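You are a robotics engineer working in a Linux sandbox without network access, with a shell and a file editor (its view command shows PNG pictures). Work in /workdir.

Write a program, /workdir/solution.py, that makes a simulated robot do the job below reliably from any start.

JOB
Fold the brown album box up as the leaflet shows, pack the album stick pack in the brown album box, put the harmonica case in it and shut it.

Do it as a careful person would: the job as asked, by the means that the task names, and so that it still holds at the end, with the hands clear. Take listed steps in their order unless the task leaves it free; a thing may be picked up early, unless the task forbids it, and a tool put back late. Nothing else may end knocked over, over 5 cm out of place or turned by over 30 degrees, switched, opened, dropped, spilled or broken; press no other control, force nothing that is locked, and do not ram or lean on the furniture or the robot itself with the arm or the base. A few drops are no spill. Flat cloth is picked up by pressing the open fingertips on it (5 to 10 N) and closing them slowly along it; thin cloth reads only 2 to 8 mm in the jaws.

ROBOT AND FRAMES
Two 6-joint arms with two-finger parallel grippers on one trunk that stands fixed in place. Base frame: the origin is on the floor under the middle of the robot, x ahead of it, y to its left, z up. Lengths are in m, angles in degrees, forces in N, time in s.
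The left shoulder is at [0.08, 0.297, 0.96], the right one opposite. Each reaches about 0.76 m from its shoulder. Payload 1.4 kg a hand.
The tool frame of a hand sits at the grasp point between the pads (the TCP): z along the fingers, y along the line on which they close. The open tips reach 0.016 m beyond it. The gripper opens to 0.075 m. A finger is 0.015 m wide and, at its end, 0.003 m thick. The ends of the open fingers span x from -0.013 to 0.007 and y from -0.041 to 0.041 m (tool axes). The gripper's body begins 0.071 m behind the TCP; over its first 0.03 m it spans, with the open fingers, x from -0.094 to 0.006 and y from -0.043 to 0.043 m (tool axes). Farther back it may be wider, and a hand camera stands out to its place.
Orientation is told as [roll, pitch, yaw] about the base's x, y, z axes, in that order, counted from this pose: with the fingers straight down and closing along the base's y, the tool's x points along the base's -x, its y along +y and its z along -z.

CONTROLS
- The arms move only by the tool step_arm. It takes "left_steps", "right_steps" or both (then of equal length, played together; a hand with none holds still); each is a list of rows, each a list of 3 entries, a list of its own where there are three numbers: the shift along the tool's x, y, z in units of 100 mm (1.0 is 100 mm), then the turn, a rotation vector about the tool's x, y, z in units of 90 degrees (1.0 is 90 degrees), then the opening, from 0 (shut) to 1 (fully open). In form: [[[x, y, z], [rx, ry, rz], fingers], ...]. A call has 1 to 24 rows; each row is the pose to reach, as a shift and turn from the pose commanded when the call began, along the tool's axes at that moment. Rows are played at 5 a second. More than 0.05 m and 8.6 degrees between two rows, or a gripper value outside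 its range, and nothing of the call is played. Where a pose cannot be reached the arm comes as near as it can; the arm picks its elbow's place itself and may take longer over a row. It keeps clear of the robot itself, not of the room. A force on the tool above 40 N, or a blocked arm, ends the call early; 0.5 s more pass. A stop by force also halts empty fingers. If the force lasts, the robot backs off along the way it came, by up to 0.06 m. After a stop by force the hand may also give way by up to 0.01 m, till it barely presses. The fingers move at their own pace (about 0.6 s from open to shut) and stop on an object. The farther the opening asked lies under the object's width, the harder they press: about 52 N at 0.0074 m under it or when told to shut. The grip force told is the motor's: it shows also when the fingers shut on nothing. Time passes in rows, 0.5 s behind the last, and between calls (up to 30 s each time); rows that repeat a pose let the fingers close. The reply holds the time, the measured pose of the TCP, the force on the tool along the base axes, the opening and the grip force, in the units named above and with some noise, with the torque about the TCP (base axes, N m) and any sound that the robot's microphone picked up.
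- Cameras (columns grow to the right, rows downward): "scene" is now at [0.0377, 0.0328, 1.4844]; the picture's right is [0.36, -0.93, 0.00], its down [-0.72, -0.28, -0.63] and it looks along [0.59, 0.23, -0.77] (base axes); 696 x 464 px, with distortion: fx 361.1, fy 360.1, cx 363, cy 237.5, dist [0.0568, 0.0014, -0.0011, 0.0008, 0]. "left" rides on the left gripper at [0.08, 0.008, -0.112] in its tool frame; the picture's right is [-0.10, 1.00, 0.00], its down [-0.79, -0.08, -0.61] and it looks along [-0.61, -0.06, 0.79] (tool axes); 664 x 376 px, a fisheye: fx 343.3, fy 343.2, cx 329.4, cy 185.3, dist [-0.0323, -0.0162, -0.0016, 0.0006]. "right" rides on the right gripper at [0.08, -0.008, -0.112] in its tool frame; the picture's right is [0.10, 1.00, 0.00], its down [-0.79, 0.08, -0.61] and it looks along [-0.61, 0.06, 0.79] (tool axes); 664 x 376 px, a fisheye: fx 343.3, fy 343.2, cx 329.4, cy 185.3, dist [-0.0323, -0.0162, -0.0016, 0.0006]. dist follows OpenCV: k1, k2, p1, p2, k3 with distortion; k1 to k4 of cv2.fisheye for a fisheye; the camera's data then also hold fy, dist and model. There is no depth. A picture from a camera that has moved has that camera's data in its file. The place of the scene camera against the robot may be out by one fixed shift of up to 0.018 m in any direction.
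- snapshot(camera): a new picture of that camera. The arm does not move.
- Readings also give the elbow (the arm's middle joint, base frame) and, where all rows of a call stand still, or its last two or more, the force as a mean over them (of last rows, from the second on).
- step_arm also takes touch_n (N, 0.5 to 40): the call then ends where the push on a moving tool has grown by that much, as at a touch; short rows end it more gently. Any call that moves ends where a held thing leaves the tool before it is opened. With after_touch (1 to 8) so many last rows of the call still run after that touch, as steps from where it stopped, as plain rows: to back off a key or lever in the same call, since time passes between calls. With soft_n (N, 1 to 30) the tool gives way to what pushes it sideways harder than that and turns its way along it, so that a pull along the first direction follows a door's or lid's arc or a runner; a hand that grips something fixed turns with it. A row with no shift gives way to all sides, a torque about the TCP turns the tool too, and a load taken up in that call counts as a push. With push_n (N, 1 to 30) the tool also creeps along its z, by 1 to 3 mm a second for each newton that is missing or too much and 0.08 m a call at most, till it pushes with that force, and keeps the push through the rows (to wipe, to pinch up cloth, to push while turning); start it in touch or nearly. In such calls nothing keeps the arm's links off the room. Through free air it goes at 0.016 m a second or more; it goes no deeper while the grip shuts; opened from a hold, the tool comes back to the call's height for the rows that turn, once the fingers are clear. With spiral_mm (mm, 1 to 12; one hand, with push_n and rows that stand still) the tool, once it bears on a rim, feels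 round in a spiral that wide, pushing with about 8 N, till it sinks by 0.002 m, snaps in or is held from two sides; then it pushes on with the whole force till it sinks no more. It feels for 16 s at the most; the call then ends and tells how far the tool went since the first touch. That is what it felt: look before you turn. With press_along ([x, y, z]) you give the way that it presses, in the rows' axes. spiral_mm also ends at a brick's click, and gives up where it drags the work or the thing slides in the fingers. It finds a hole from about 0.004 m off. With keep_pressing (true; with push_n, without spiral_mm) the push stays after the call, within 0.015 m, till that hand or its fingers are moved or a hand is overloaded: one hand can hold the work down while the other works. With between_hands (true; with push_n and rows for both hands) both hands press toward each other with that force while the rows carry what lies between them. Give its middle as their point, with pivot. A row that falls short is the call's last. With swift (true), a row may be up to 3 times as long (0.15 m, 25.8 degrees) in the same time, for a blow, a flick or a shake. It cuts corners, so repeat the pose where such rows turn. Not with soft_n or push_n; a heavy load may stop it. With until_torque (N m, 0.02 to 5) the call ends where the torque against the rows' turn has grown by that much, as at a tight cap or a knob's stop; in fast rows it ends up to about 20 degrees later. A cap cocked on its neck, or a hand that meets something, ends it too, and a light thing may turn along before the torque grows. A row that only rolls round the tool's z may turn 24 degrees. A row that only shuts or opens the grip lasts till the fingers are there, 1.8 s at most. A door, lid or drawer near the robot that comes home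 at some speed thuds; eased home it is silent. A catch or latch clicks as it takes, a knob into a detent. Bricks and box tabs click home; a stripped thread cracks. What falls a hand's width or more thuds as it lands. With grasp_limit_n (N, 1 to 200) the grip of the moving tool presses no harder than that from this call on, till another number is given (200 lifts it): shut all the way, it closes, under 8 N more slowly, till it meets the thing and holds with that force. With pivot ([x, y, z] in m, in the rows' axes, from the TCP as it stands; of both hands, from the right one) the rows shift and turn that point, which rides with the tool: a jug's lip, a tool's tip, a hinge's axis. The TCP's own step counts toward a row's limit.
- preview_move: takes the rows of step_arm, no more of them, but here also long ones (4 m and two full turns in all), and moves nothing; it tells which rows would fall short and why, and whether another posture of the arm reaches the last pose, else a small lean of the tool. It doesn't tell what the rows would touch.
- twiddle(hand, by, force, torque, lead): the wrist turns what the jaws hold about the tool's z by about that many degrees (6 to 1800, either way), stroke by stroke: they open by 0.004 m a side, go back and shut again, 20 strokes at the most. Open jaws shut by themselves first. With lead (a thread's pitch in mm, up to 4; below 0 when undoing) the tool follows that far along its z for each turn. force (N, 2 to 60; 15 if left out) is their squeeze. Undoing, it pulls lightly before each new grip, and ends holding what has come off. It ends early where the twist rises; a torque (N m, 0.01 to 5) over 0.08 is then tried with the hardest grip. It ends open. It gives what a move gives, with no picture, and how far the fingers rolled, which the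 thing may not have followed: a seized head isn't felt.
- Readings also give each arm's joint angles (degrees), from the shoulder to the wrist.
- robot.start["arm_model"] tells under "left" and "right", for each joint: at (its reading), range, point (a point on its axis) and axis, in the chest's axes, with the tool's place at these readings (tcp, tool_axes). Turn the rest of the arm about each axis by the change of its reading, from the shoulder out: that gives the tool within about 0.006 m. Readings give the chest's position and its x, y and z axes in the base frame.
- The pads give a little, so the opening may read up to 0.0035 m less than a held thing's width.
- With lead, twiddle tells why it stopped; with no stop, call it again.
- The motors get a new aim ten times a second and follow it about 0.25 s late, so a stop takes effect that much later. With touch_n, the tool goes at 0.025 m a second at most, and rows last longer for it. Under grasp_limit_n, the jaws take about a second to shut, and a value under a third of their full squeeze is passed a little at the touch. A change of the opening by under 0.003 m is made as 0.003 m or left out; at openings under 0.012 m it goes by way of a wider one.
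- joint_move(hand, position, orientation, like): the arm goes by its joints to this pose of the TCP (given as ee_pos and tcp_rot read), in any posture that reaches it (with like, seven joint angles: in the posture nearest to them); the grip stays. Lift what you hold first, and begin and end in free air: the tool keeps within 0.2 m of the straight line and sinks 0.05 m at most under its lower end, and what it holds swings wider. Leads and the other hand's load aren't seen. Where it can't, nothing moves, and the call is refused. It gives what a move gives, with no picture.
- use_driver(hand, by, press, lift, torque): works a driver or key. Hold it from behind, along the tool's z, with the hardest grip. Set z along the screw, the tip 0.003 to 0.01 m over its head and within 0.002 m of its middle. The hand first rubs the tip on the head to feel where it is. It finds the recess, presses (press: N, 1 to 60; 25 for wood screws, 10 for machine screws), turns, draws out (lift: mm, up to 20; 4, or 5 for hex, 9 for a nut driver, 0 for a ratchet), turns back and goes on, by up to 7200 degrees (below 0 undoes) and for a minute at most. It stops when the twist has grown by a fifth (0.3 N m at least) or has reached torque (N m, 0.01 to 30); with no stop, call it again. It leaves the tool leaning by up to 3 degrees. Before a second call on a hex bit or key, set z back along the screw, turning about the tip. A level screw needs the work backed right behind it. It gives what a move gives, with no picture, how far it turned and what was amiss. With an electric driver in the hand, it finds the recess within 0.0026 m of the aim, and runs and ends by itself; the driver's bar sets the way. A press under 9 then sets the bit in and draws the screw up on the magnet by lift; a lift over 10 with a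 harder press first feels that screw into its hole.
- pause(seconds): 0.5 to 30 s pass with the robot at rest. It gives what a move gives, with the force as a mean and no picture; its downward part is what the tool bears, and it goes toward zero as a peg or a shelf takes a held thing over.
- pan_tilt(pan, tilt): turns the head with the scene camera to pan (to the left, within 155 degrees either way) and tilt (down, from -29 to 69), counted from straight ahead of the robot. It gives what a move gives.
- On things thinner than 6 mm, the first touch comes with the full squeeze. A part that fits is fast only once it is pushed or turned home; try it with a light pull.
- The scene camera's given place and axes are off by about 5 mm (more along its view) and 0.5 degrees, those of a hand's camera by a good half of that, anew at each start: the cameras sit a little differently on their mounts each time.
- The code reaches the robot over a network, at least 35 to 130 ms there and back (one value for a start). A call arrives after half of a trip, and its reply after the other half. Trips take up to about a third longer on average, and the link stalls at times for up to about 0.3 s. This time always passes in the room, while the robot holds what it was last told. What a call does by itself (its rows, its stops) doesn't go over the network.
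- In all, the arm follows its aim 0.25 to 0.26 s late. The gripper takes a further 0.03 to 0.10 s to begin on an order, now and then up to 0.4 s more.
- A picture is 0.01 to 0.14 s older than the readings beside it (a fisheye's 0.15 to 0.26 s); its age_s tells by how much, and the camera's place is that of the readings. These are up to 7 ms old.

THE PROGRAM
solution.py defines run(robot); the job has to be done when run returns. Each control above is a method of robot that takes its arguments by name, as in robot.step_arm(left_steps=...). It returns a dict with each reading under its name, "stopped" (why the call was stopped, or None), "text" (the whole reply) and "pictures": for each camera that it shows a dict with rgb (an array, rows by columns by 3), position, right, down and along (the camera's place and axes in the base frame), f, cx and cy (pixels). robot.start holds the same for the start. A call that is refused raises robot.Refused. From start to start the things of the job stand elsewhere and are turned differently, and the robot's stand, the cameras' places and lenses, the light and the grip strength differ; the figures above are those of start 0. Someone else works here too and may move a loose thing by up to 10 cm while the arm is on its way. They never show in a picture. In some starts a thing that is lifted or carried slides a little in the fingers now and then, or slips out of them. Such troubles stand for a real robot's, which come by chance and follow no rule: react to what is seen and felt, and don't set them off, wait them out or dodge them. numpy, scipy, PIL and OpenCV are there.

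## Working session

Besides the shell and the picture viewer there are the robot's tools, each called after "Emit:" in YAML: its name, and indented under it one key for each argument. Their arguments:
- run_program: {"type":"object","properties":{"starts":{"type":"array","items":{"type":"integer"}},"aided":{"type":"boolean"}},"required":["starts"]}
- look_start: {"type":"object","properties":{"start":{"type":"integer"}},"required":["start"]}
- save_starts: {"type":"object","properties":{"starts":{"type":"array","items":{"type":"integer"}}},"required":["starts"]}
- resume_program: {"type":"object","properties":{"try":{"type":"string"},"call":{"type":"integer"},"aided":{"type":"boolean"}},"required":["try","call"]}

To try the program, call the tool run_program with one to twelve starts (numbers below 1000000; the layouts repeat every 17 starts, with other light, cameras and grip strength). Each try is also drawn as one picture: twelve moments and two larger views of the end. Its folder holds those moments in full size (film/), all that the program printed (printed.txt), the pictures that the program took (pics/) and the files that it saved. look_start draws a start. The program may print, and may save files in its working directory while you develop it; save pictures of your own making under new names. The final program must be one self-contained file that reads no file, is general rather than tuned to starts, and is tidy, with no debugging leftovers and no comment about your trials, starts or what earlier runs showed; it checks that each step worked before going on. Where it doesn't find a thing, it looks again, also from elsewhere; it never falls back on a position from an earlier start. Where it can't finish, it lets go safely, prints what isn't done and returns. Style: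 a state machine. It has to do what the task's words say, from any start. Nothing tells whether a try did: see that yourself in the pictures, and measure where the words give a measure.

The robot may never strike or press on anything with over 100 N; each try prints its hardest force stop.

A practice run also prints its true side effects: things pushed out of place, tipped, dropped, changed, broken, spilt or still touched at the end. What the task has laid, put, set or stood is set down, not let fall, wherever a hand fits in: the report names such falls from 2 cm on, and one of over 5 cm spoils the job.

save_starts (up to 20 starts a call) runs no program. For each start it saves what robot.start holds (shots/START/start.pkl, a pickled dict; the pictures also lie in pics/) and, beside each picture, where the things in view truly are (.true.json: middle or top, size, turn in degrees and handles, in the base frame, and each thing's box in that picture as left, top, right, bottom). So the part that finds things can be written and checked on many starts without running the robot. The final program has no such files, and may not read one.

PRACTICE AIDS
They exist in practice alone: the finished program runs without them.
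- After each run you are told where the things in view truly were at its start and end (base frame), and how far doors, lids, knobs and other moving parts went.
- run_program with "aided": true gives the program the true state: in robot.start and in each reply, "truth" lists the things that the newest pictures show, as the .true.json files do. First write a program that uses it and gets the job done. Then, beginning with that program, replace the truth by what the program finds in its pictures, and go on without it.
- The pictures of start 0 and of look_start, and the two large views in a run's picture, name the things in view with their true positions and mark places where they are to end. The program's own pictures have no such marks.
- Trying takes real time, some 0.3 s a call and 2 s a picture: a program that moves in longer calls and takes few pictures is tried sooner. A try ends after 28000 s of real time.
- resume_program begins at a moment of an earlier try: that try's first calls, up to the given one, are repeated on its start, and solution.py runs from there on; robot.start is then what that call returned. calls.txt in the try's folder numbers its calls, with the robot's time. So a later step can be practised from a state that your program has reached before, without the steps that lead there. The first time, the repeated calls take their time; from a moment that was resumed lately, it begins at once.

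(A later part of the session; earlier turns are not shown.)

```bash
cd /workdir/runs; head -18 033_start13/log.txt | cut -c1-220; echo; cut -c1-150 045_start13/log.txt | tail -32; python3 - <<'E'
import json,glob
f=sorted(glob.glob('/workdir/shots/0/pics/*scene*.true.json')+glob.glob('/workdir/shots/0/*scene*.true.json'))[0]
t=json.load(open(f)); t=t['things'] if isinstance(t,dict) else t
for x in t:
    if 'inner' in x['name'] or x['name']=='brown album box' or 'wall top' in x['name']: print(x)
E
```

```text
292 start B[-8.  7.] A[0. 7.] th -0 w 9 g 39 back=9 front=90 inner=111 beL=89 feL=90 sL=88 lid=-1 beR=89 wR=1 sR=90 top=69 box(372,203,27,z1,t0)
  TEXT 294 left hand out of reach, approached as far as the arm can: row 3 (row 3: the arm would meet the other arm; short by 0.006 m and 0.0 degrees)
294 left off B[-7.  7.] A[2. 7.] th -0 w 9 g 38 back=9 front=90 inner=111 beL=89 feL=90 sL=88 lid=-1 beR=89 wR=1 sR=90 top=69 box(372,202,27,z0,t0)
[96.9 28.5 65.9] [ -1.  -78.   10.4] [[-0.   1.  -0.2]
 [ 1.   0.   0. ]
 [ 0.  -0.2 -1. ]]
  TEXT 295 left hand out of reach, approached as far as the arm can: row 1 (row 1: the arm would meet the other arm; short by 0.015 m and 4.0 degrees)
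295 over B[-7.  7.] A[2. 7.] th -0 w 9 g 38 back=9 front=90 inner=111 beL=89 feL=90 sL=88 lid=-1 beR=89 wR=1 sR=90 top=69 box(372,202,28,z0,t0)
297 press 4 [ 79.2 -68.6  50.9] B[-5.  7.] A[3. 6.] th -0 w 9 g 39 back=9 front=90 inner=111 beL=89 feL=90 sL=88 lid=-1 beR=89 feR=90 wR=1 sR=90 top=69 box(373,201,28,z0,t0)
298 press 10 [ 80.3 -69.9  49.7] B[-4.  7.] A[5. 6.] th -0 w 9 g 38 back=9 front=90 inner=111 beL=89 feL=90 sL=88 lid=-1 beR=89 feR=90 wR=1 sR=90 top=69 box(374,201,28,z0,t0)
299 press 16 [ 79.9 -69.8  48.8] B[-4.  7.] A[5. 6.] th -0 w 9 g 38 back=9 front=90 inner=111 beL=89 feL=90 sL=88 lid=-1 beR=89 feR=90 wR=1 sR=90 top=69 box(374,201,28,z1,t0)
300 press 22 [ 79.7 -69.5  47.9] B[-4.  7.] A[5. 7.] th -0 w 9 g 38 back=9 front=90 inner=111 beL=89 feL=90 sL=88 lid=-1 beR=89 feR=90 wR=1 sR=90 top=69 box(374,201,28,z1,t0)
  TEXT 301 heard: click, click
301 gap 10 B[-7.  6.] A[3. 6.] th -1 w 10 g 2 back=9 front=90 inner=95 beL=89 feL=90 sL=89 lid=-1 beR=89 feR=90 wR=1 sR=90 top=85 box(373,200,28,z1,t0)
302 gap 12 B[-6.  6.] A[6. 6.] th -0 w 13 g 0 back=9 front=90 inner=95 beL=89 feL=90 sL=89 lid=-1 beR=89 feR=90 wR=1 sR=90 top=86 box(373,200,28,z1,t0)
303 gap 16 B[-6.  6.] A[10.  6.] th -0 w 16 g 1 back=9 front=90 inner=94 beL=89 feL=90 sL=89 lid=-1 beR=89 feR=90 wR=1 sR=90 top=86 box(373,200,28,z1,t0)
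304 gap 25 B[-4.  6.] A[21.  6.] th 1 w 25 g 0 back=9 front=90 inner=94 beL=89 feL=90 sL=89 lid=-1 beR=89 feR=90 wR=1 sR=90 top=86 box(374,200,28,z1,t0)
  TEXT 305 left hand out of reach, approached as far as the arm can: row 8 (row 8: the arm would meet the other arm; short by 0.009 m and 0.0 degrees)

291 start B[-24.   6.] A[2. 6.] th -0 w 26 g 1 back=9 front=88 inner=84 beL=89 feL=89 sL=88 lid=-1 beR=89 feR=90 wR=1 sR=90 top=78 box(373,201,27,z1,t
292 aim 21 21.4 B[-27.   5.] A[-6.  4.] th -1 w 21 g 4 back=9 front=89 inner=86 beL=89 feL=90 sL=88 lid=-1 beR=89 feR=90 wR=1 sR=90 top=79 box(372,202
294 aim 18 17.6 B[-27.   6.] A[-9.  5.] th -3 w 18 g 1 back=9 front=90 inner=107 beL=89 feL=90 sL=88 lid=-1 beR=89 feR=90 wR=1 sR=91 top=70 box(373,20
295 aim 15 15.0 B[-24.   6.] A[-9.  6.] th -2 w 15 g 2 back=9 front=90 inner=107 beL=89 feL=90 sL=88 lid=-1 beR=89 feR=90 wR=1 sR=91 top=70 box(373,20
296 aim 12 12.5 B[-22.   6.] A[-10.   5.] th -2 w 12 g 3 back=9 front=90 inner=107 beL=89 feL=90 sL=88 lid=-1 beR=89 feR=90 wR=1 sR=91 top=70 box(373,
297 aim 9 9.9 B[-20.   6.] A[-10.   6.] th -2 w 10 g 16 back=9 front=90 inner=109 beL=89 feL=90 sL=88 lid=-1 beR=89 feR=90 wR=1 sR=91 top=70 box(373,2
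298 aim 6 9.0 B[-19.   6.] A[-10.   6.] th -2 w 9 g 30 back=9 front=90 inner=108 beL=89 feL=90 sL=88 lid=-1 beR=89 feR=90 wR=1 sR=91 top=72 box(373,20
299 aim 3 9.0 B[-19.   6.] A[-10.   6.] th -2 w 9 g 30 back=9 front=90 inner=108 beL=89 feL=90 sL=88 lid=-1 beR=89 feR=90 wR=1 sR=91 top=72 box(373,20
300 aim 6 9.0 B[-19.   6.] A[-10.   6.] th -2 w 9 g 30 back=9 front=90 inner=108 beL=89 feL=90 sL=88 lid=-1 beR=89 feR=90 wR=1 sR=91 top=72 box(373,20
301 aim 9 9.0 B[-19.   6.] A[-10.   6.] th -2 w 9 g 24 back=9 front=90 inner=104 beL=89 feL=90 sL=89 lid=-1 beR=89 feR=90 wR=1 sR=91 top=76 box(373,20
302 aim 12 11.8 B[-22.   6.] A[-10.   6.] th -2 w 12 g 0 back=9 front=90 inner=102 beL=89 feL=90 sL=89 lid=-1 beR=89 feR=90 wR=1 sR=91 top=77 box(373,
303 open B[-27.   6.] A[3. 7.] th 0 w 29 g 0 back=9 front=90 inner=102 beL=89 feL=90 sL=89 lid=-1 beR=89 feR=90 wR=1 sR=91 top=77 box(373,204,27,z1,t0
{'name': 'brown album box', 'centre': [0.436, 0.229, 0.741], 'size': [0.193, 0.163, 0.003], 'yaw': 41.0, 'tilt': 0, 'foot_top_z': [0.74, 0.743], 'box': [303, 247, 395, 337]}
{'name': 'brown album box wall top', 'centre': [0.524, 0.128, 0.741], 'moves': 'turns', 'axis': [-0.76, -0.65, 0.0], 'pivot': [0.521, 0.13, 0.741], 'now': -0.0, 'shut_open': [90.0, 0.0], 'box': [385, 242, 418, 305]}
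```

```bash
cd /workdir/dev; cat src/60_plan.py src/65_bench.py
```

```text
# ---------------------------------------------------------------- where the box must lie and how the hands get there

def hand_balls(p, R, width):
    """Middles and radii of balls that fill the hand at one or many poses; the first two are its fingertips."""
    w = width / 2
    balls = np.array([(x, s * y, z, r) for x, y, z, r in (
        (0, w + 0.002, 0.009, 0.007), (-0.035, w + 0.004, -0.03, 0.012), (-0.07, 0.025, -0.09, 0.03),
        (-0.015, 0.025, -0.09, 0.028)) for s in (1, -1)] + [(0.08, 0, -0.12, 0.032), (-0.044, 0, -0.17, 0.05)])
    return p[..., None, :] + balls[:, :3] @ np.swapaxes(R, -1, -2), balls[:, 3]


def turned(points, angles):
    """The points, turned about the vertical by each of the angles."""
    c, s = (f(angles).reshape(-1, *[1] * (points.ndim - 1)) for f in (cos, sin))
    x, y, z = np.moveaxis(points, -1, 0)
    return np.stack([c * x - s * y, s * x + c * y, z + 0 * c], -1)


class Site:
    """The table, the leaflet that stands on it and the robot's own platform."""

    AMPLE = 25      # mm or degrees of room, more than which is no better

    def __init__(self, table, leaflet):
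        self.table, self.leaflet = table, leaflet

    def clearance(self, points):
        x, y, z = np.moveaxis(self.leaflet.local(points), -1, 0)
        leaflet = np.max([0.451 * z - 0.892 * x, 0.976 * (x - 0.193) + 0.217 * z, abs(y) - 0.21, z - 0.265], 0)
        return np.minimum(leaflet, np.maximum(points[..., 0] - PLATFORM[1][0], points[..., 2] - PLATFORM[1][2]))

    def inside_edge(self, points):
        return (TABLE_SIZE / 2 - abs(self.table.local(points)[..., :2])).min(-1)

    def room(self, hand, poses, boxes=((0, 0, 0),)):
        """The least room that an arm has at these poses, when they are turned and shifted by each of `boxes`."""
        boxes = np.array(boxes, float)
        shift, least = boxes[:, None] * (0.001, 0.001, 0), self.AMPLE
        for pose in poses:
            sent = [pose.tcp, pose.tcp + pose.push / 250] if np.linalg.norm(pose.push) > 5 else [pose.tcp]
            p = turned(np.array(sent), boxes[:, 2]) + shift
            R = np.swapaxes(turned(pose.R.T, boxes[:, 2]), 1, 2)[:, None].repeat(len(sent), 1)
            middles, radii = hand_balls(p, R, pose.width)
            clear = self.clearance(middles[:, 0]) - radii
            if len(sent) > 1:
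                clear = np.minimum(clear, np.maximum(*(middles[:, 1] - PLATFORM[1])[..., ::2].T).T - radii + 0.01)
            if pose.push[2] < 0:
                clear[:, :2] = np.minimum(clear[:, :2], self.inside_edge(middles[:, 0, :2]))
            least = np.minimum(least, np.minimum(joint_room(hand, p, R).min(1), clear.min(1) * 1000))
        return least


class Role:
    """A hand's part in a step, with all the ways in which it can be played."""

    def __init__(self, hands, kind, *choices):
        frames = CARD.frames((0, 0, 0), {"side L": 88, "side R": 88})
        self.strokes = {((hand, way),): kind(frames, *way) for hand, way in product(hands, product(*choices))}
        self.chart = None

    def ratings(self, site, boxes):
        """For each cast of hands and ways, how well it goes with the box lying at each of these places."""
        rated = {}
        for cast, stroke in self.strokes.items():
            room = site.room(cast[0][0], stroke.outline, boxes)
            rated[cast] = room - stroke.cost * np.clip(room / 20, 0, 0.7)
        return rated

    def best(self, site, boxes):
        """The rating and the cast that do best with the box at all of these places."""
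        return max(((rating.min(), cast) for cast, rating in self.ratings(site, boxes).items()), key=lambda r: r[0])


class Duet(Role):
    """Two roles that are played together, by ways in which the hands keep clear of each other."""

    WRIST = np.array([(-0.043, 0, -0.1), (-0.044, 0, -0.17)]), np.array([0.055, 0.078])     # what the robot keeps apart

    def __init__(self, first, second):
        self.roles, self.chart = (first, second), None
        gaps = [self.gaps(*([[balls(pose) for pose in stroke.duet] for stroke in role.strokes.values()]
                            for role in self.roles)) for balls in (self.hand, self.wrist)]
        self.room = dict(zip(product(first.strokes, second.strokes), np.minimum(*gaps).ravel()))

    @staticmethod
    def hand(pose):
        return np.c_[hand_balls(pose.tcp, pose.R, pose.width)]

    def wrist(self, pose):
        return np.c_[pose.tcp + pose.push / 400 + self.WRIST[0] @ pose.R.T, self.WRIST[1]]

    @staticmethod
    def gaps(first, second):
        a, b = np.array(first)[:, None, :, :, None], np.array(second)[None, :, :, None]
        return (np.linalg.norm((a - b)[..., :3], axis=-1) - (a + b)[..., 3]).min((2, 3, 4)) * 1000

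    def ratings(self, site, boxes):
        first, second = (role.ratings(site, boxes) for role in self.roles)
        return {a + b: np.minimum(np.minimum(first[a], second[b]), room) + (first[a] + second[b]).clip(0) / 40
                for (a, b), room in self.room.items() if room > 5}


class Planner:
    """Chooses places for the box from which as many steps as possible can be done."""

    def __init__(self, site, box):
        self.site = site
        boxes = np.array(list(product(np.arange(280, 620, 20.0), np.arange(-120, 320, 20.0),
                                      box[2] + np.arange(-54, 55, 6))))
        self.boxes = boxes[self.fit(boxes, CARD.frames((0, 0, 0), dict.fromkeys(CREASES[:3] + ["side L", "side R"], 90)),
                                    []) > 0]

    def fit(self, boxes, frames, items):
        """How far the card is, in mm, from the things on the table and from tipping off it."""
        chart, corners = Chart((0, 0), 0.45, 0.003), np.vstack(CARD.slabs(frames))
        apart = cv2.distanceTransform(1 - chart.fill(CARD.slabs(frames)).astype(np.uint8), cv2.DIST_L2, 5) * chart.cell
        foot = [(x, y, 0) for x in (0, 0.06, 0.12, 0.19) for y in np.linspace(-0.21, 0.21, 15)]
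        things = np.vstack([self.site.leaflet.world(foot)] + [item.corners()[::2] for item in items])
        shift = boxes[:, None] * (0.001, 0.001, 0)
        local = np.einsum("nki,nji->nkj", things - shift, turned(np.eye(3), boxes[:, 2]))
        clear = sample(apart, local[..., :2] / chart.cell + chart.count).min(1)
        base = turned(rectangle(2 * HALF_X, 2 * HALF_Y) / 1000, boxes[:, 2]) + shift
        nearest = (turned(corners, boxes[:, 2]) + shift)[..., 0].min(1) - 0.05
        return np.min([clear, self.site.inside_edge(base).min(1), nearest], 0) * 1000

    def chart(self, role):
        if role.chart is None:
            role.chart = np.max(list(role.ratings(self.site, self.boxes).values()), 0)
        return role.chart

    def route(self, steps, box, angles, items):
        """A way to slide the box to the place that is best for these steps, and how well the first goes there."""
        frames, scale = CARD.frames((0, 0, 0), angles), (1, 1, 3.3)
        fit = self.fit(self.boxes, frames, items)
        least = min(self.fit(np.array([box]), frames, items)[0] - 2, 4)

        def line(a, b):
            return np.linspace(a, b, 2 + int(np.linalg.norm((b - a) * scale) / 20))

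        def is_free(a, b):
            return self.fit(line(a, b), frames, items).min() >= least

        free = fit > 6
        boxes, value = np.vstack([self.boxes[free], box]), 0
        apart = cdist(boxes * scale, boxes * scale).astype(np.float32)
        for step in steps[::-1]:
            rating = self.chart(step)[free]
            worth = np.interp(rating, (0, 8, 18), (-150, -8, 0)) + value
            value = np.maximum(worth, (worth - 15 - apart[:-1, :-1] / 15).max(1, initial=-1e6))
        links = np.where(apart < 36, apart + 0.01, 0)
        links[-1] = links[:, -1] = 0
        for i in np.argsort(apart[-1, :-1])[:30]:
            links[-1, i] = (apart[-1, i] + 0.01) * is_free(box, boxes[i])
        lengths, before = dijkstra(csr_matrix(links), indices=len(boxes) - 1, return_predecessors=True)
        worth = worth + np.minimum(fit[free], 24) / 4 - lengths[:-1] / 15
        if not np.isfinite(worth).any():
            return [box], -1
        chain = [np.argmax(worth)]
        while before[chain[-1]] >= 0:
            chain.append(before[chain[-1]])
        promised, way = rating[chain[0]], [box]
        while len(chain) > 1:
            k = next((k for k, i in enumerate(chain[:-1]) if is_free(way[-1], boxes[i])), len(chain) - 2)
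            way, chain = way + list(line(way[-1], boxes[chain[k]])[1:]), chain[:k + 1]
        return way, promised


# ---------------------------------------------------------------- the robot at its table

class Trouble(Exception):
    """A step cannot be finished."""


class Bench:
    """Looking, moving the hands through free air and sliding the box."""

    def __init__(self, robot):
        self.rig = Rig(robot)
        self.belief, self.arms = self.rig.belief, self.rig.arms
        self.site = self.planner = None
        self.loose = []         # the items that still lie on the table
        self.unsure = {}        # the range in which each crease may be that was worked since the last look
        self.watcher = None     # the arm that took the last look, if nothing was touched since

    def angle(self, crease):
        return self.belief.angles()[crease]

    def obstacles(self, but=None):
        """Points on the tops of the things on the table."""
        return np.vstack([CARD.points(self.belief.frames(), slice(1, None, 9))]
                         + [item.top() for item in self.loose if item is not but])

    def leeway(self, p, R, width, but=None):
        """How far a hand at these poses is, in mm, from the things on the table."""
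        middles, radii = hand_balls(p, R, width)
        apart = middles[..., None, :] - self.obstacles(but)
        apart[..., 2] = np.maximum(apart[..., 2], 0)
        return (np.minimum(np.linalg.norm(apart, axis=-1).min(-1), self.site.clearance(middles)) - radii).min(-1) * 1000

    def headroom(self, arm, p, R, width):
        """How far a hand at these poses is, in mm, from the table, the things on it and the other hand."""
        other = next(a for a in self.arms.values() if a is not arm)
        (middles, radii), (others, sizes) = hand_balls(p, R, width), hand_balls(*other.tool(), other.width)
        apart = (np.linalg.norm(middles[..., None, :] - others, axis=-1) - sizes).min(-1)
        return np.minimum(self.leeway(p, R, width),
                          (np.minimum(apart, middles[..., 2] - TABLE) - 0.02 - radii).min(-1) * 1000)

    def travel(self, arm, pose):
        """Takes a hand to a pose by the lowest way that is clear."""
        def links(pose, up=0.0, back=0.0):
            home = unit((ROOT[arm.hand] - pose.tcp) * (1, 1, 0))
            q = self.belief.link_angles(arm.hand, pose.tcp + EZ * up + home * back, pose.R)[0]
            return np.clip(q, JOINT_LOW + (1, 1, 18, 1, 1, 1), JOINT_HIGH - 1)

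        here, rated = arm.here(), []
        for up, back in ((0, 0), (0.03, 0), (0.07, 0.01), (0.12, 0.04), (0.17, 0.08)):
            path = [links(here), links(here, up, back), links(pose, up, back), links(pose)]
            path = path if up else path[::3]
            samples = np.vstack([np.linspace(a, b, 3 + joint_rows(arm.hand, a, b)) for a, b in zip(path, path[1:])])
            p, R = (np.array(part) for part in zip(*[self.belief.true_link(arm.hand, q) for q in samples]))
            room = self.headroom(arm, p, R, max(pose.width, arm.width)) if self.site else np.full(2, 99)
            rated.append((min(room.min() - min(room[0] - 4, room[-1] - 4, 30), 0), -up, path))
            if rated[-1][0] == 0:
                break
        return arm.swing(max(rated, key=lambda r: r[:2])[2], pose.aim)

    def park(self, arm):
        heading = 56 * np.sign(ROOT[arm.hand][1])
        pose = Pose(ROOT[arm.hand] + (*polar(0.27, heading), 0.06), facing(heading, 15), FULL_OPEN)
        if np.linalg.norm(arm.here().at - pose.at) > 0.04:
            self.travel(arm, pose)

    def call_on(self, *hands):
        """Parks the hand that is not needed; gives the first of those that are."""
        for hand, arm in self.arms.items():
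            if hand not in hands:
                self.park(arm)
        return self.arms[hands[0]]

    def touched(self, **unsure):
        """Notes that the card was handled, and between which angles these creases may now stand."""
        self.watcher = None
        self.belief.loosen(self.belief.part["box"], (4, 4, 2))
        for crease, angle in self.belief.angles().items():
            self.belief.loosen(self.belief.slot(crease), 1.5 if abs(angle) > 3 else 0.2)
        for crease, (low, likely, high) in unsure.items():
            self.belief.reset(self.belief.slot(crease), likely, 4)
            self.unsure[crease] = (low, high)

    def look(self, arm, pose):
        """Measures the card with a hand's camera at this pose; where that fails, from higher up and with the head's."""
        if self.watcher is arm and np.linalg.norm(arm.here().tcp - pose.tcp) < 0.025 \
                and np.linalg.norm(rotvec(arm.here().R.T @ pose.R)) < 12:
            return
        self.belief.loosen(self.belief.part["box"], (1, 1, 0.3))
        for up, span, turn in ((0, 0.03, 4), (0.04, 0.06, 12), (0.08, 0.12, 32)):
            self.travel(arm, pose.but(at=pose.at + EZ * up))
            if locate(self.belief, self.rig.view(arm.hand), self.unsure, span, turn):
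                self.watcher, self.unsure = arm, {}
                return
        self.call_on(arm.hand)
        self.park(arm)
        if not locate(self.belief, self.rig.view("scene"), self.unsure, 0.15, 60):
            raise Trouble("the box is not found as it should be")
        self.travel(arm, pose)
        self.unsure = {}

    def get_ready(self, arm, kind, way):
        """Looks at the card from where a stroke begins; gives that stroke."""
        self.look(arm, kind(self.belief.frames(), *way).outline[0])
        return kind(self.belief.frames(), *way)

    def walls(self):
        """The sides that stand high enough to be taken hold of."""
        return [side for side in ("side L", "side R") if self.angle(side) > 65]

    def slide_box(self, route):
        """Slides the box along a route, as far as one grip takes it."""
        role = Role(ROOT, WallHolder, self.walls(), *WallHolder.WAYS)
        for count in range(len(route), 1, -1):
            rating, ((hand, way),) = role.best(self.site, route[:count])
            if rating > 4:
                break
        else:
            raise Trouble("the box is out of reach")
        arm = self.call_on(hand)
        grip = self.get_ready(arm, WallHolder, way)
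        if np.linalg.norm((self.belief.box - route[0]) * (1, 1, 3)) > 25:
            return
        grip.take(arm)
        stops = route[:count] + np.linspace(self.belief.box - route[0], 0, count)
        grips = [WallHolder(CARD.frames(stop, self.belief.angles()), *way) for stop in stops[1:]]
        arm.glide(*[grip.pose(0) for grip in grips], speed=0.1, spin=30, dwell=2)
        grips[-1].leave(arm)
        self.belief.reset(self.belief.part["box"], stops[-1], (5, 5, 4))
        self.touched()
        self.get_ready(arm, WallHolder, way)

    def route_for(self, steps):
        return self.planner.route(steps, self.belief.box, self.belief.angles(), self.loose)

    def make_room(self, steps):
        """Slides the box, if need be, till the first of the steps can be done; gives each role's arm and way."""
        for tried in range(6):
            rating, cast = steps[0].best(self.site, [self.belief.box])
            route, promised = self.route_for(steps) if rating < 7 and self.walls() else (None, -1)
            if rating >= 7 or rating > 0 and (tried > 2 or promised < rating + 4):
                self.call_on(*[hand for hand, _ in cast])
                return [(self.arms[hand], way) for hand, way in cast]
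            if promised < 3:
                break
            self.slide_box(route)
        raise Trouble("there is no place for the box where the hands can work on it")
```

```bash
cd /workdir/dev; cat > x1.py <<'E'
def lock(self, arm):
    OPT['fine'] = ('top', 'inner'); OPT['stop'] = 'click'
    def pose(up, gap, **k): return self.pose((1.5, up), gap / 2, 0, gap, **k)
    arm.glide(pose(6, 21, inward=3, press=1), pose(6, 15, inward=3, press=1), dwell=1, speed=0.02)
    for limit in (12, 16, 20, 25, 32, 25, 18, 12, 8, 4):
        P('-- limit', limit)
        arm.glide(pose(5, 10, squeeze=10, press=4), dwell=4, grasp_limit_n=limit)
        if tangles(D['T'])['top'] > 75: break
    arm.glide(pose(6, 15), dwell=3, grasp_limit_n=200)
    arm.glide(pose(6, 25), dwell=3, grasp_limit_n=200)
    raise SystemExit
Roller.lock = lock
E
./mk.sh o.py st.py x1.py
```

```text
(no output)
```

Emit:
resume_program:
  try: "055_start0"
  call: 277
  aided: true

```text
start 0: the program ran to its end; ended at 686 s after 33 calls; force stops 0; side effects: merch box front is still touched; merch box inner is still touched; merch box right side is still touched; picture: runs/059_start0/film.png
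truly, at the start (base frame, m): brown album box middle [0.436, 0.229, 0.741], turned 41.0 degrees; album stick pack middle [0.543, -0.026, 0.749], turned 178.0 degrees; brown album box inside top [0.435, 0.23, 0.743], turned 41.0 degrees; harmonica case middle [0.638, 0.041, 0.751], turned -84.0 degrees; brown album box left back ear middle [0.275, 0.23, 0.741], turned to 0.0 degrees (shut 90.0, open 0.0); brown album box back wall middle [0.366, 0.309, 0.741], turned to -0.0 degrees (shut 90.0, open 0.0); brown album box left lid wing middle [0.214, 0.316, 0.741], turned to 0.0 degrees (shut 90.0, open 0.0); brown album box left side middle [0.344, 0.15, 0.741], turned to 0.0 degrees (shut 90.0, open 0.0); brown album box lid middle [0.3, 0.386, 0.741], turned to 0.0 degrees (shut 90.0, open 0.0); brown album box right back ear middle [0.458, 0.388, 0.741], turned to 0.0 degrees (shut 90.0, open 0.0); brown album box lid flap middle [0.237, 0.459, 0.741], turned to 0.0 degrees (shut 90.0, open 0.0); brown album box left front ear middle [0.415, 0.069, 0.741], turned to -0.0 degrees (shut 90.0, open 0.0); brown album box right lid wing middle [0.382, 0.461, 0.741], turned to 0.0 degrees (shut 90.0, open 0.0); brown album box front wall middle [0.505, 0.149, 0.741], turned to -0.0 degrees (shut 90.0, open 0.0); brown album box right side middle [0.527, 0.308, 0.741], turned to 0.0 degrees (shut 90.0, open 0.0); brown album box wall top middle [0.524, 0.128, 0.741], turned to -0.0 degrees (shut 90.0, open 0.0)
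truly, at the end (base frame, m): brown album box middle [0.404, 0.17, 0.742], turned 23.0 degrees; album stick pack middle [0.543, -0.026, 0.749], turned 178.0 degrees; brown album box inside top [0.403, 0.171, 0.743], turned 23.0 degrees; harmonica case middle [0.638, 0.041, 0.751], turned -84.0 degrees; brown album box inner wall middle [0.43, 0.108, 0.771], turned to 86.5 degrees (shut 90.0, open 0.0); brown album box front wall middle [0.436, 0.094, 0.766], turned to 88.1 degrees (shut 90.0, open 0.0); brown album box wall top middle [0.435, 0.096, 0.792], turned to 72.2 degrees (shut 90.0, open 0.0); brown album box right back ear middle [0.437, 0.269, 0.766], turned to 88.0 degrees (shut 90.0, open 0.0); brown album box right side middle [0.493, 0.207, 0.766], turned to 90.5 degrees (shut 90.0, open 0.0); brown album box left front ear middle [0.372, 0.071, 0.767], turned to 89.5 degrees (shut 90.0, open 0.0); brown album box right front ear middle [0.496, 0.123, 0.766], turned to 89.5 degrees (shut 90.0, open 0.0); brown album box left side middle [0.314, 0.132, 0.766], turned to 88.3 degrees (shut 90.0, open 0.0); brown album box back wall middle [0.363, 0.267, 0.746], turned to 10.0 degrees (shut 90.0, open 0.0); brown album box right lid wing middle [0.426, 0.405, 0.764], turned to 1.4 degrees (shut 90.0, open 0.0); brown album box left back ear middle [0.31, 0.215, 0.767], turned to 90.6 degrees (shut 90.0, open 0.0); brown album box lid middle [0.325, 0.359, 0.763], turned to -0.5 degrees (shut 90.0, open 0.0)
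truly, parts that move: brown album box left back ear turns from 90 (shut) to 0 (open) degrees: 0 at the start, 0 to 90.6 on the way, 90.6 at the end; brown album box back wall turns from 90 (shut) to 0 (open) degrees: -0 at the start, -0 to 28.9 on the way, 10 at the end; brown album box left lid wing turns from 90 (shut) to 0 (open) degrees: 0 at the start, 0 to 0.2 on the way, 0.2 at the end; brown album box left side turns from 90 (shut) to 0 (open) degrees: 0 at the start, 0 to 90.5 on the way, 88.3 at the end; brown album box lid turns from 90 (shut) to 0 (open) degrees: 0 at the start, -0.5 to 0.9 on the way, -0.5 at the end; brown album box right back ear turns from 90 (shut) to 0 (open) degrees: 0 at the start, 0 to 88 on the way, 88 at the end; brown album box lid flap turns from 90 (shut) to 0 (open) degrees: 0 at the start, 0 to 0 on the way, 0 at the end; brown album box left front ear turns from 90 (shut) to 0 (open) degrees: -0 at the start, -0 to 94.2 on the way, 89.5 at the end
```

```bash
cd /workdir/dev; FROM='lock R' W=130 N=40 ./last | paste -sd' ' | sed 's/ \([0-9]* lock\)/\n\1/g'
```

```text
#### 059_start0
306 lock R B(-21,8) A(-3,8) th-2 w18 g24 feL=90 inner=87.6 top=79.6 -- limit 12
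307 lock R B(-18,8) A(-0,7) th-2 w18 g11 inner=87.8 top=79.7
308 lock R B(-15,8) A(0,8) th-1 w15 inner=103.5 top=70.8 STOP left-tool
309 lock R B(-14,12) A(1,12) th0 w15 inner=103.2 top=70.9
310 lock R B(-24,12) A(1,12) th0 w26 front=88 inner=86.5 top=72.2 EXIT
```

```bash
cd /workdir/dev; sed -i "s/if tangles(D\['T'\])\['top'\] > 75: break/if tangles(D['T'])['top'] > 75 and tangles(D['T'])['inner'] > 98: break/" x1.py; ./mk.sh o.py st.py x1.py
```

```text
(no output)
```

Emit:
resume_program:
  try: "055_start0"
  call: 277
  aided: true

```text
start 0: the program ran to its end; ended at 702 s after 43 calls; force stops 0; side effects: merch box right side is still touched; picture: runs/060_start0/film.png
truly, at the start (base frame, m): brown album box middle [0.436, 0.229, 0.741], turned 41.0 degrees; album stick pack middle [0.543, -0.026, 0.749], turned 178.0 degrees; brown album box inside top [0.435, 0.23, 0.743], turned 41.0 degrees; harmonica case middle [0.638, 0.041, 0.751], turned -84.0 degrees; brown album box left back ear middle [0.275, 0.23, 0.741], turned to 0.0 degrees (shut 90.0, open 0.0); brown album box back wall middle [0.366, 0.309, 0.741], turned to -0.0 degrees (shut 90.0, open 0.0); brown album box left lid wing middle [0.214, 0.316, 0.741], turned to 0.0 degrees (shut 90.0, open 0.0); brown album box left side middle [0.344, 0.15, 0.741], turned to 0.0 degrees (shut 90.0, open 0.0); brown album box lid middle [0.3, 0.386, 0.741], turned to 0.0 degrees (shut 90.0, open 0.0); brown album box right back ear middle [0.458, 0.388, 0.741], turned to 0.0 degrees (shut 90.0, open 0.0); brown album box lid flap middle [0.237, 0.459, 0.741], turned to 0.0 degrees (shut 90.0, open 0.0); brown album box left front ear middle [0.415, 0.069,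 0.741], turned to -0.0 degrees (shut 90.0, open 0.0); brown album box right lid wing middle [0.382, 0.461, 0.741], turned to 0.0 degrees (shut 90.0, open 0.0); brown album box front wall middle [0.505, 0.149, 0.741], turned to -0.0 degrees (shut 90.0, open 0.0); brown album box right side middle [0.527, 0.308, 0.741], turned to 0.0 degrees (shut 90.0, open 0.0); brown album box wall top middle [0.524, 0.128, 0.741], turned to -0.0 degrees (shut 90.0, open 0.0)
truly, at the end (base frame, m): brown album box middle [0.405, 0.174, 0.741], turned 23.0 degrees; album stick pack middle [0.543, -0.026, 0.749], turned 178.0 degrees; brown album box inside top [0.405, 0.175, 0.743], turned 23.0 degrees; harmonica case middle [0.638, 0.041, 0.751], turned -84.0 degrees; brown album box inner wall middle [0.434, 0.105, 0.769], turned to 106.6 degrees (shut 90.0, open 0.0); brown album box front wall middle [0.437, 0.098, 0.766], turned to 89.6 degrees (shut 90.0, open 0.0); brown album box wall top middle [0.436, 0.101, 0.792], turned to 70.1 degrees (shut 90.0, open 0.0); brown album box right back ear middle [0.438, 0.273, 0.766], turned to 88.0 degrees (shut 90.0, open 0.0); brown album box left front ear middle [0.373, 0.075, 0.767], turned to 89.6 degrees (shut 90.0, open 0.0); brown album box right side middle [0.494, 0.211, 0.766], turned to 90.6 degrees (shut 90.0, open 0.0); brown album box right front ear middle [0.497, 0.127, 0.766], turned to 89.6 degrees (shut 90.0, open 0.0); brown album box left side middle [0.316, 0.136, 0.766], turned to 88.4 degrees (shut 90.0, open 0.0); brown album box back wall middle [0.365, 0.271, 0.746], turned to 9.3 degrees (shut 90.0, open 0.0); brown album box right lid wing middle [0.427, 0.409, 0.762], turned to 1.4 degrees (shut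 90.0, open 0.0); brown album box left back ear middle [0.311, 0.219, 0.767], turned to 90.6 degrees (shut 90.0, open 0.0); brown album box lid middle [0.326, 0.364, 0.761], turned to -0.7 degrees (shut 90.0, open 0.0)
truly, parts that move: brown album box left back ear turns from 90 (shut) to 0 (open) degrees: 0 at the start, 0 to 90.6 on the way, 90.6 at the end; brown album box back wall turns from 90 (shut) to 0 (open) degrees: -0 at the start, -0 to 28.1 on the way, 9.3 at the end; brown album box left lid wing turns from 90 (shut) to 0 (open) degrees: 0 at the start, 0 to 0.2 on the way, 0.2 at the end; brown album box left side turns from 90 (shut) to 0 (open) degrees: 0 at the start, 0 to 90.5 on the way, 88.4 at the end; brown album box lid turns from 90 (shut) to 0 (open) degrees: 0 at the start, -0.7 to 2 on the way, -0.7 at the end; brown album box right back ear turns from 90 (shut) to 0 (open) degrees: 0 at the start, 0 to 88 on the way, 88 at the end; brown album box lid flap turns from 90 (shut) to 0 (open) degrees: 0 at the start, 0 to 0 on the way, 0 at the end; brown album box left front ear turns from 90 (shut) to 0 (open) degrees: -0 at the start, -0 to 94.6 on the way, 89.6 at the end
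```

```bash
cd /workdir/dev; FROM='^300 ' W=130 N=60 ./last | paste -sd' ' | sed 's/ \([0-9]* [lr]o[cl]\)/\n\1/g'
```

```text
#### 060_start0
300 roll R B(-44,52) A(0,35) th-21 w47 top=77
301 roll R B(-50,39) A(-4,29) th-13 w47 sL=90 top=94
302 roll R B(-45,35) A(-5,29) th-8 w40 feR=92 inner=15 top=98
303 roll R B(-38,29) A(-5,27) th-4 w33 inner=28
304 roll R B(-33,17) A(-4,17) th0 w29 g3 feL=92 inner=51 STOP left-tool
305 roll R B(-35,13) A(-5,13) th-0 w29 g2
306 roll R B(-29,10) A(-3,11) th1 w26 g4 inner=58 STOP left-tool
307 roll R B(-32,8) A(-5,8) th0 w26 g6
308 lock R B(-26,9) A(-7,8) th-3 w18 g26 feL=90 feR=90 inner=83.4 top=82.5 box(405,174,23) -- limit 12
309 lock R B(-23,9) A(-5,8) th-3 w18 g12 inner=84.1 top=82.1 -- limit 16
310 lock R B(-23,9) A(-4,8) th-3 w18 g15 inner=84.6 top=81.7 -- limit 20
311 lock R B(-22,9) A(-5,8) th-3 w18 g18 inner=86.2 top=80.7 -- limit 25
312 lock R B(-22,9) A(-5,8) th-3 w17 g23 inner=88.3 top=79.4 -- limit 32
313 lock R B(-20,9) A(-5,8) th-3 w16 g28 inner=93.0 top=76.5 -- limit 25
314 lock R B(-20,9) A(-4,8) th-3 w15 g26 inner=94.5 top=75.6 -- limit 18
315 lock R B(-19,9) A(-4,8) th-3 w15 g16 inner=95.3 top=75.1 -- limit 12
316 lock R B(-19,9) A(-4,8) th-3 w15 g15 inner=95.9 top=74.8 -- limit 8
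317 lock R B(-19,9) A(-4,8) th-3 w15 g11 inner=96.3 top=74.5 -- limit 4
318 lock R B(-19,9) A(-4,8) th-3 w15 g6 inner=96.4 top=74.4
319 lock R B(-16,9) A(-1,8) th-1 w15 inner=106.7 top=70.1
320 lock R B(-26,3) A(-0,3) th-0 w25 inner=106.6 top=70.1 EXIT
```

```bash
cd /workdir/dev; sed -i "s/for limit in (12, 16, 20, 25, 32, 25, 18, 12, 8, 4)/for limit in (200, 32, 25, 18, 12, 8, 4, 200, 30, 20, 10, 4)/; s/arm.glide(pose(6, 15), dwell=3, grasp_limit_n=200)/arm.glide(pose(6, 15), dwell=3)/" x1.py; ./mk.sh o.py st.py x1.py
```

```text
(no output)
```

Emit:
resume_program:
  try: "055_start0"
  call: 277
  aided: true

```text
start 0: the program ran to its end; ended at 704 s after 44 calls; force stops 0; side effects: merch box right side is still touched; picture: runs/061_start0/film.png
truly, at the start (base frame, m): brown album box middle [0.436, 0.229, 0.741], turned 41.0 degrees; album stick pack middle [0.543, -0.026, 0.749], turned 178.0 degrees; brown album box inside top [0.435, 0.23, 0.743], turned 41.0 degrees; harmonica case middle [0.638, 0.041, 0.751], turned -84.0 degrees; brown album box left back ear middle [0.275, 0.23, 0.741], turned to 0.0 degrees (shut 90.0, open 0.0); brown album box back wall middle [0.366, 0.309, 0.741], turned to -0.0 degrees (shut 90.0, open 0.0); brown album box left lid wing middle [0.214, 0.316, 0.741], turned to 0.0 degrees (shut 90.0, open 0.0); brown album box left side middle [0.344, 0.15, 0.741], turned to 0.0 degrees (shut 90.0, open 0.0); brown album box lid middle [0.3, 0.386, 0.741], turned to 0.0 degrees (shut 90.0, open 0.0); brown album box right back ear middle [0.458, 0.388, 0.741], turned to 0.0 degrees (shut 90.0, open 0.0); brown album box lid flap middle [0.237, 0.459, 0.741], turned to 0.0 degrees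 (shut 90.0, open 0.0); brown album box left front ear middle [0.415, 0.069, 0.741], turned to -0.0 degrees (shut 90.0, open 0.0); brown album box right lid wing middle [0.382, 0.461, 0.741], turned to 0.0 degrees (shut 90.0, open 0.0); brown album box front wall middle [0.505, 0.149, 0.741], turned to -0.0 degrees (shut 90.0, open 0.0); brown album box right side middle [0.527, 0.308, 0.741], turned to 0.0 degrees (shut 90.0, open 0.0); brown album box wall top middle [0.524, 0.128, 0.741], turned to -0.0 degrees (shut 90.0, open 0.0)
truly, at the end (base frame, m): brown album box middle [0.4, 0.171, 0.742], turned 23.0 degrees; album stick pack middle [0.543, -0.026, 0.749], turned 178.0 degrees; brown album box inside top [0.4, 0.172, 0.743], turned 23.0 degrees; harmonica case middle [0.638, 0.041, 0.751], turned -84.0 degrees; brown album box inner wall middle [0.429, 0.102, 0.768], turned to 103.3 degrees (shut 90.0, open 0.0); brown album box front wall middle [0.432, 0.095, 0.766], turned to 89.6 degrees (shut 90.0, open 0.0); brown album box wall top middle [0.43, 0.098, 0.791], turned to 75.6 degrees (shut 90.0, open 0.0); brown album box right back ear middle [0.434, 0.27, 0.766], turned to 88.0 degrees (shut 90.0, open 0.0); brown album box right side middle [0.489, 0.208, 0.766], turned to 90.0 degrees (shut 90.0, open 0.0); brown album box left front ear middle [0.368, 0.072, 0.767], turned to 89.6 degrees (shut 90.0, open 0.0); brown album box right front ear middle [0.492, 0.124, 0.766], turned to 89.6 degrees (shut 90.0, open 0.0); brown album box left side middle [0.311, 0.133, 0.766], turned to 88.5 degrees (shut 90.0, open 0.0); brown album box back wall middle [0.36, 0.269, 0.745], turned to 9.3 degrees (shut 90.0, open 0.0); brown album box right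 lid wing middle [0.423, 0.406, 0.761], turned to 1.4 degrees (shut 90.0, open 0.0); brown album box left back ear middle [0.306, 0.216, 0.767], turned to 90.6 degrees (shut 90.0, open 0.0); brown album box lid middle [0.321, 0.361, 0.761], turned to -0.9 degrees (shut 90.0, open 0.0)
truly, parts that move: brown album box left back ear turns from 90 (shut) to 0 (open) degrees: 0 at the start, 0 to 90.6 on the way, 90.6 at the end; brown album box back wall turns from 90 (shut) to 0 (open) degrees: -0 at the start, -0 to 28.2 on the way, 9.3 at the end; brown album box left lid wing turns from 90 (shut) to 0 (open) degrees: 0 at the start, 0 to 0.2 on the way, 0.2 at the end; brown album box left side turns from 90 (shut) to 0 (open) degrees: 0 at the start, 0 to 90.5 on the way, 88.5 at the end; brown album box lid turns from 90 (shut) to 0 (open) degrees: 0 at the start, -0.9 to 2.4 on the way, -0.9 at the end; brown album box right back ear turns from 90 (shut) to 0 (open) degrees: 0 at the start, 0 to 88 on the way, 88 at the end; brown album box lid flap turns from 90 (shut) to 0 (open) degrees: 0 at the start, 0 to 0 on the way, 0 at the end; brown album box left front ear turns from 90 (shut) to 0 (open) degrees: -0 at the start, -0 to 94.8 on the way, 89.6 at the end
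```

```bash
cd /workdir/dev; FROM='^305 ' W=130 N=60 ./last | paste -sd' ' | sed 's/ \([0-9]* [lr]o[cl]\)/\n\1/g'
```

```text
#### 061_start0
305 roll R B(-30,2) A(-3,2) th-1 w28 g4 front=88 feL=90 feR=90 inner=75 top=82 STOP left-tool
306 roll R B(-32,0) A(-5,-0) th-1 w28 g3
307 lock R B(-22,2) A(-5,1) th-2 w16 g6 inner=97.5 top=73.8 box(400,171,22) -- limit 200
308 lock R B(-12,1) A(-4,1) th-1 w8 g52 inner=107.4 top=72.9 -- limit 32
309 lock R B(-12,1) A(-3,1) th-1 w9 g32 inner=107.3 top=72.9 -- limit 25
310 lock R B(-12,1) A(-3,1) th-1 w9 g26 inner=107.2 top=73.0 -- limit 18
311 lock R B(-12,1) A(-3,1) th-1 w9 g16 inner=107.2 top=73.0 -- limit 12
312 lock R B(-12,1) A(-3,1) th-1 w9 g11 inner=107.1 top=73.1 -- limit 8
313 lock R B(-12,1) A(-3,1) th-1 w9 g11 inner=107.1 top=73.1 -- limit 4
314 lock R B(-12,1) A(-3,1) th-1 w9 g6 inner=107.0 top=73.2 -- limit 200
315 lock R B(-12,1) A(-3,1) th-1 w8 g52 inner=106.9 top=73.3 -- limit 30
316 lock R B(-12,1) A(-3,1) th-1 w9 g32 inner=106.9 top=73.4 -- limit 20
317 lock R B(-12,1) A(-3,1) th-1 w9 g21 inner=106.8 top=73.4 -- limit 10
318 lock R B(-12,1) A(-3,1) th-1 w9 g12 inner=106.7 top=73.5 -- limit 4
319 lock R B(-12,1) A(-3,1) th-1 w9 g6 inner=106.7 top=73.5
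320 lock R B(-15,5) A(0,5) th0 w15 inner=103.8 top=75.1
321 lock R B(-26,2) A(-1,3) th0 w25 inner=103.3 top=75.6 EXIT
```

```bash
cd /workdir/dev; for s in 0 15 6; do grep -E "lock R|roll R" ../runs/055_start$s/log.txt | tail -22 | cut -c1-110; echo; done | head -60
```

```text
303 roll R B(-29,-1) A(-3,-1) th-0 w26 g2 feL=90 feR=90 inner=78
304 lock R B(-22,2) A(-1,1) th-2 w21 front=89 inner=94 top=72 STOP left-tool
305 lock R B(-24,1) A(-3,0) th-2 w21 g2
306 lock R B(-22,1) A(-3,0) th-2 w19 g9 inner=96
307 lock R B(-18,2) A(-2,1) th-1 w16 inner=103 top=69 box(390,167,22) STOP left-tool
308 lock R B(-19,1) A(-5,1) th-2 w14 g3
309 lock R B(-15,1) A(-3,1) th-1 w12 g5 inner=107 STOP left-tool
310 lock R B(-17,1) A(-5,1) th-2 w12 g4
311 lock R B(-10,1) A(-2,1) th-2 w8 g52 inner=110 STOP left-tool
312 lock R B(-10,1) A(-2,1) th-1 w8 g52
313 lock R B(-10,1) A(-1,1) th-1 w9 g22
314 lock R B(-10,1) A(-2,1) th-1 w8 g52
315 lock R B(-10,1) A(-1,1) th-1 w9 g18
316 lock R B(-10,1) A(-0,1) th-1 w10 g6 box(390,165,22)
317 lock R B(-14,1) A(-3,1) th-1 w12 g2 inner=108 box(390,167,21)
318 lock R B(-10,1) A(-1,1) th-1 w9 g22 inner=110
319 lock R B(-9,1) A(-1,1) th-1 w8 g52
320 lock R B(-10,1) A(-1,1) th-1 w9 g17
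321 lock R B(-8,1) A(1,1) th-1 w9 g7 box(391,165,22)
322 lock R B(-13,1) A(-2,1) th-1 w12 g5 inner=107
323 lock R B(-30,5) A(2,5) th-1 w32 inner=88 top=63
324 lock R B(-21,69) A(11,69) th0 w32 back=7 front=52 feL=89 feR=88 inner=65 top=45 box(388,161,21,t2)
```

```bash
cd /workdir/dev; cat ed.py; grep -n "^TIP\|^def facing" -A4 src/10_geom.py | head -30; cat mock.py | head -60; cat mockall.sh
```

```text
def edit(p,*pairs):
    p='/workdir/dev/src/'+p if p[0].isdigit() else p; s=open(p).read()
    for a,b in pairs:
        assert s.count(a)==1,(p,a[:60],s.count(a))
        s=s.replace(a,b)
    open(p,'w').write(s)
def cut(p,start,end,new):
    p='/workdir/dev/src/'+p if p[0].isdigit() else p; s=open(p).read(); a=s.index(start); b=s.index(end,a) if end else len(s); open(p,'w').write(s[:a]+new+s[b:])
68:def facing(heading, lean=0, roll=0):
69-    """Tool axes with the fingers down, leaning forward by this much, and rolled about them."""
70-    return rot(EZ * heading) @ rot(-EY * lean) @ rot(EZ * roll) @ DOWN
71-
72-
--
121:TIP_Z, TIP_THICK, FULL_OPEN = 0.016, 0.003, 0.075
122:TIP = np.array([0, 0, TIP_Z])
123-ROLL_TO_TOOL = np.array([[0, 0, 1], [0, 1, 0], [-1, 0, 0.0]])
124-
125-
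126-def forward(hand, q):
"""Kinematic stand-in for the robot, with the card's strokes taken as done: python3 mock.py START [START...]"""
import sys,os,pickle,runpy,json,time,numpy as np,cv2
from scipy.spatial.transform import Rotation
sys.path.insert(0,'/workdir/dev')
from lay import truth,truepose
class Refused(Exception): pass
class Robot:
    Refused=Refused
    def __init__(s,n,G):
        s.G=G; s.n=n; s.scan=pickle.load(open(f'/workdir/dev/scans/{n}.pkl','rb')); st=s.st=s.scan['start']
        s.cmd={h:(np.array(st[h+'_ee_pos']),G['from_rpy'](st[h+'_tcp_rot'])) for h in('left','right')}; s.w={h:0.075 for h in s.cmd}; s.t=0; s.calls=0
        s.start={'time':0,'text':'','stopped':None,**st}; s.start.pop('truth',0); s.bad=0; s.hold=0
    def reply(s):
        s.calls+=1; r=dict(stopped=None,text='',time=s.t,pictures={})
        for h,(p,R) in s.cmd.items(): r.update({h+'_ee_pos':p.tolist(),h+'_tcp_rot':Rotation.from_matrix(R@s.G['DOWN']).as_euler('xyz',degrees=True).tolist(),h+'_gripper_width':s.w[h],h+'_grip_force':0})
        return r
    def step_arm(s,left_steps=None,right_steps=None,**k):
        for h,rows in(('left',left_steps),('right',right_steps)):
            if not rows: continue
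            json.dumps(rows); assert 1<=len(rows)<=24; p0,R0=s.cmd[h]; a,A=p0,R0; worst=(0,)
            for d,v,g in rows:
                p,R=p0+R0@np.array(d)/10,R0@s.G['rot'](np.array(v)*90); assert 0<=g<=1 and np.linalg.norm(p-a)<=0.05 and np.linalg.norm(s.G['rotvec'](A.T@R))<=8.6; a,A=p,R
                m=s.G['joint_room'](h,p,R)
                if m+2<worst[0]: worst=(m,s.G['inverse'](h,p,R)[0].round())
            if worst[0]: s.bad+=1; s.G['P']('MOCK: out of reach',s.calls+1,h,*worst)
            s.cmd[h]=(p,R); s.w[h]=g*0.075
        s.t+=0.6+0.2*len(left_steps or right_steps); return s.reply()
    def pause(s,seconds): s.t+=seconds+.6; return s.reply()
    def pan_tilt(s,pan,tilt): s.t+=1; return s.reply()
    def snapshot(s,camera):
        return dict(s.reply(),pictures={camera:s.scan['views'][0][0] if camera=='scene' else s.st['pictures'][camera]})
def patch(G,r):
    def locate(b,v,unsure=None,**k): return True
    G['locate']=lambda *a,**k: True; G['Belief'].fit_fingers=lambda *a: True; G['OPT']['save']=False
    view=G['Rig'].view; G['Rig'].view=lambda s,n: view(s,n) if n=='scene' else s.call('snapshot',camera=n)
    def sight(s,item,arm,pose): s.travel(arm,pose); return True
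    G['Job'].sight=sight; G['Packer'].holds=lambda *a: True
    touched=G['Bench'].touched
    def t(s,**u):
        touched(s,**u)
        if 'front' in u: s.front_done=1
        for k,v in u.items():
            if k.startswith('wing') and v[1]==85: s.belief.reset(s.belief.slot(k),90,1)
    G['Bench'].touched=t
    leave=G['Clicker'].press
    def l(s,arm): leave(s,arm); arm.rig.clicks=2
    G['Clicker'].press=l
    if os.environ.get('FAST'): G['Rig'].play=lambda s,plans,**o: fast(s,plans,G,r)
if __name__=='__main__':
    for n in sys.argv[1:]:
        d=f'/tmp/mock/{n}'; os.makedirs(d,exist_ok=True); os.chdir(d); os.system('rm -f *; cp /workdir/solution.py .'); t0=time.time()
        G=runpy.run_path('solution.py'); G=G['run'].__globals__; r=Robot(int(n),G); patch(G,r); G['run'](r); print('mock',n,'time',round(r.t),'calls',r.calls,'oor',r.bad,'cpu',round(time.time()-t0))
cd /workdir/dev; (python3 mock.py 0 1 2 3 4 5 6 7 8 > /tmp/a.txt & python3 mock.py 9 10 11 12 13 14 15 16 > /tmp/b.txt; wait); cat /tmp/a.txt /tmp/b.txt | cut -c1-100 | grep -v "^The box\|^mock"; for n in $(seq 0 16); do echo "$(grep -h "^mock $n " /tmp/a.txt /tmp/b.txt | cut -d' ' -f2,4,8,10): s$(grep -c 'take\b' /tmp/mock/$n/log.txt) f$(grep -c '== fetch' /tmp/mock/$n/log.txt) $(grep ROOM /tmp/mock/$n/log.txt | uniq | grep -o "'[-0-9]*')" | tr -d "')" | tr '\n' ' ')"; done
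```

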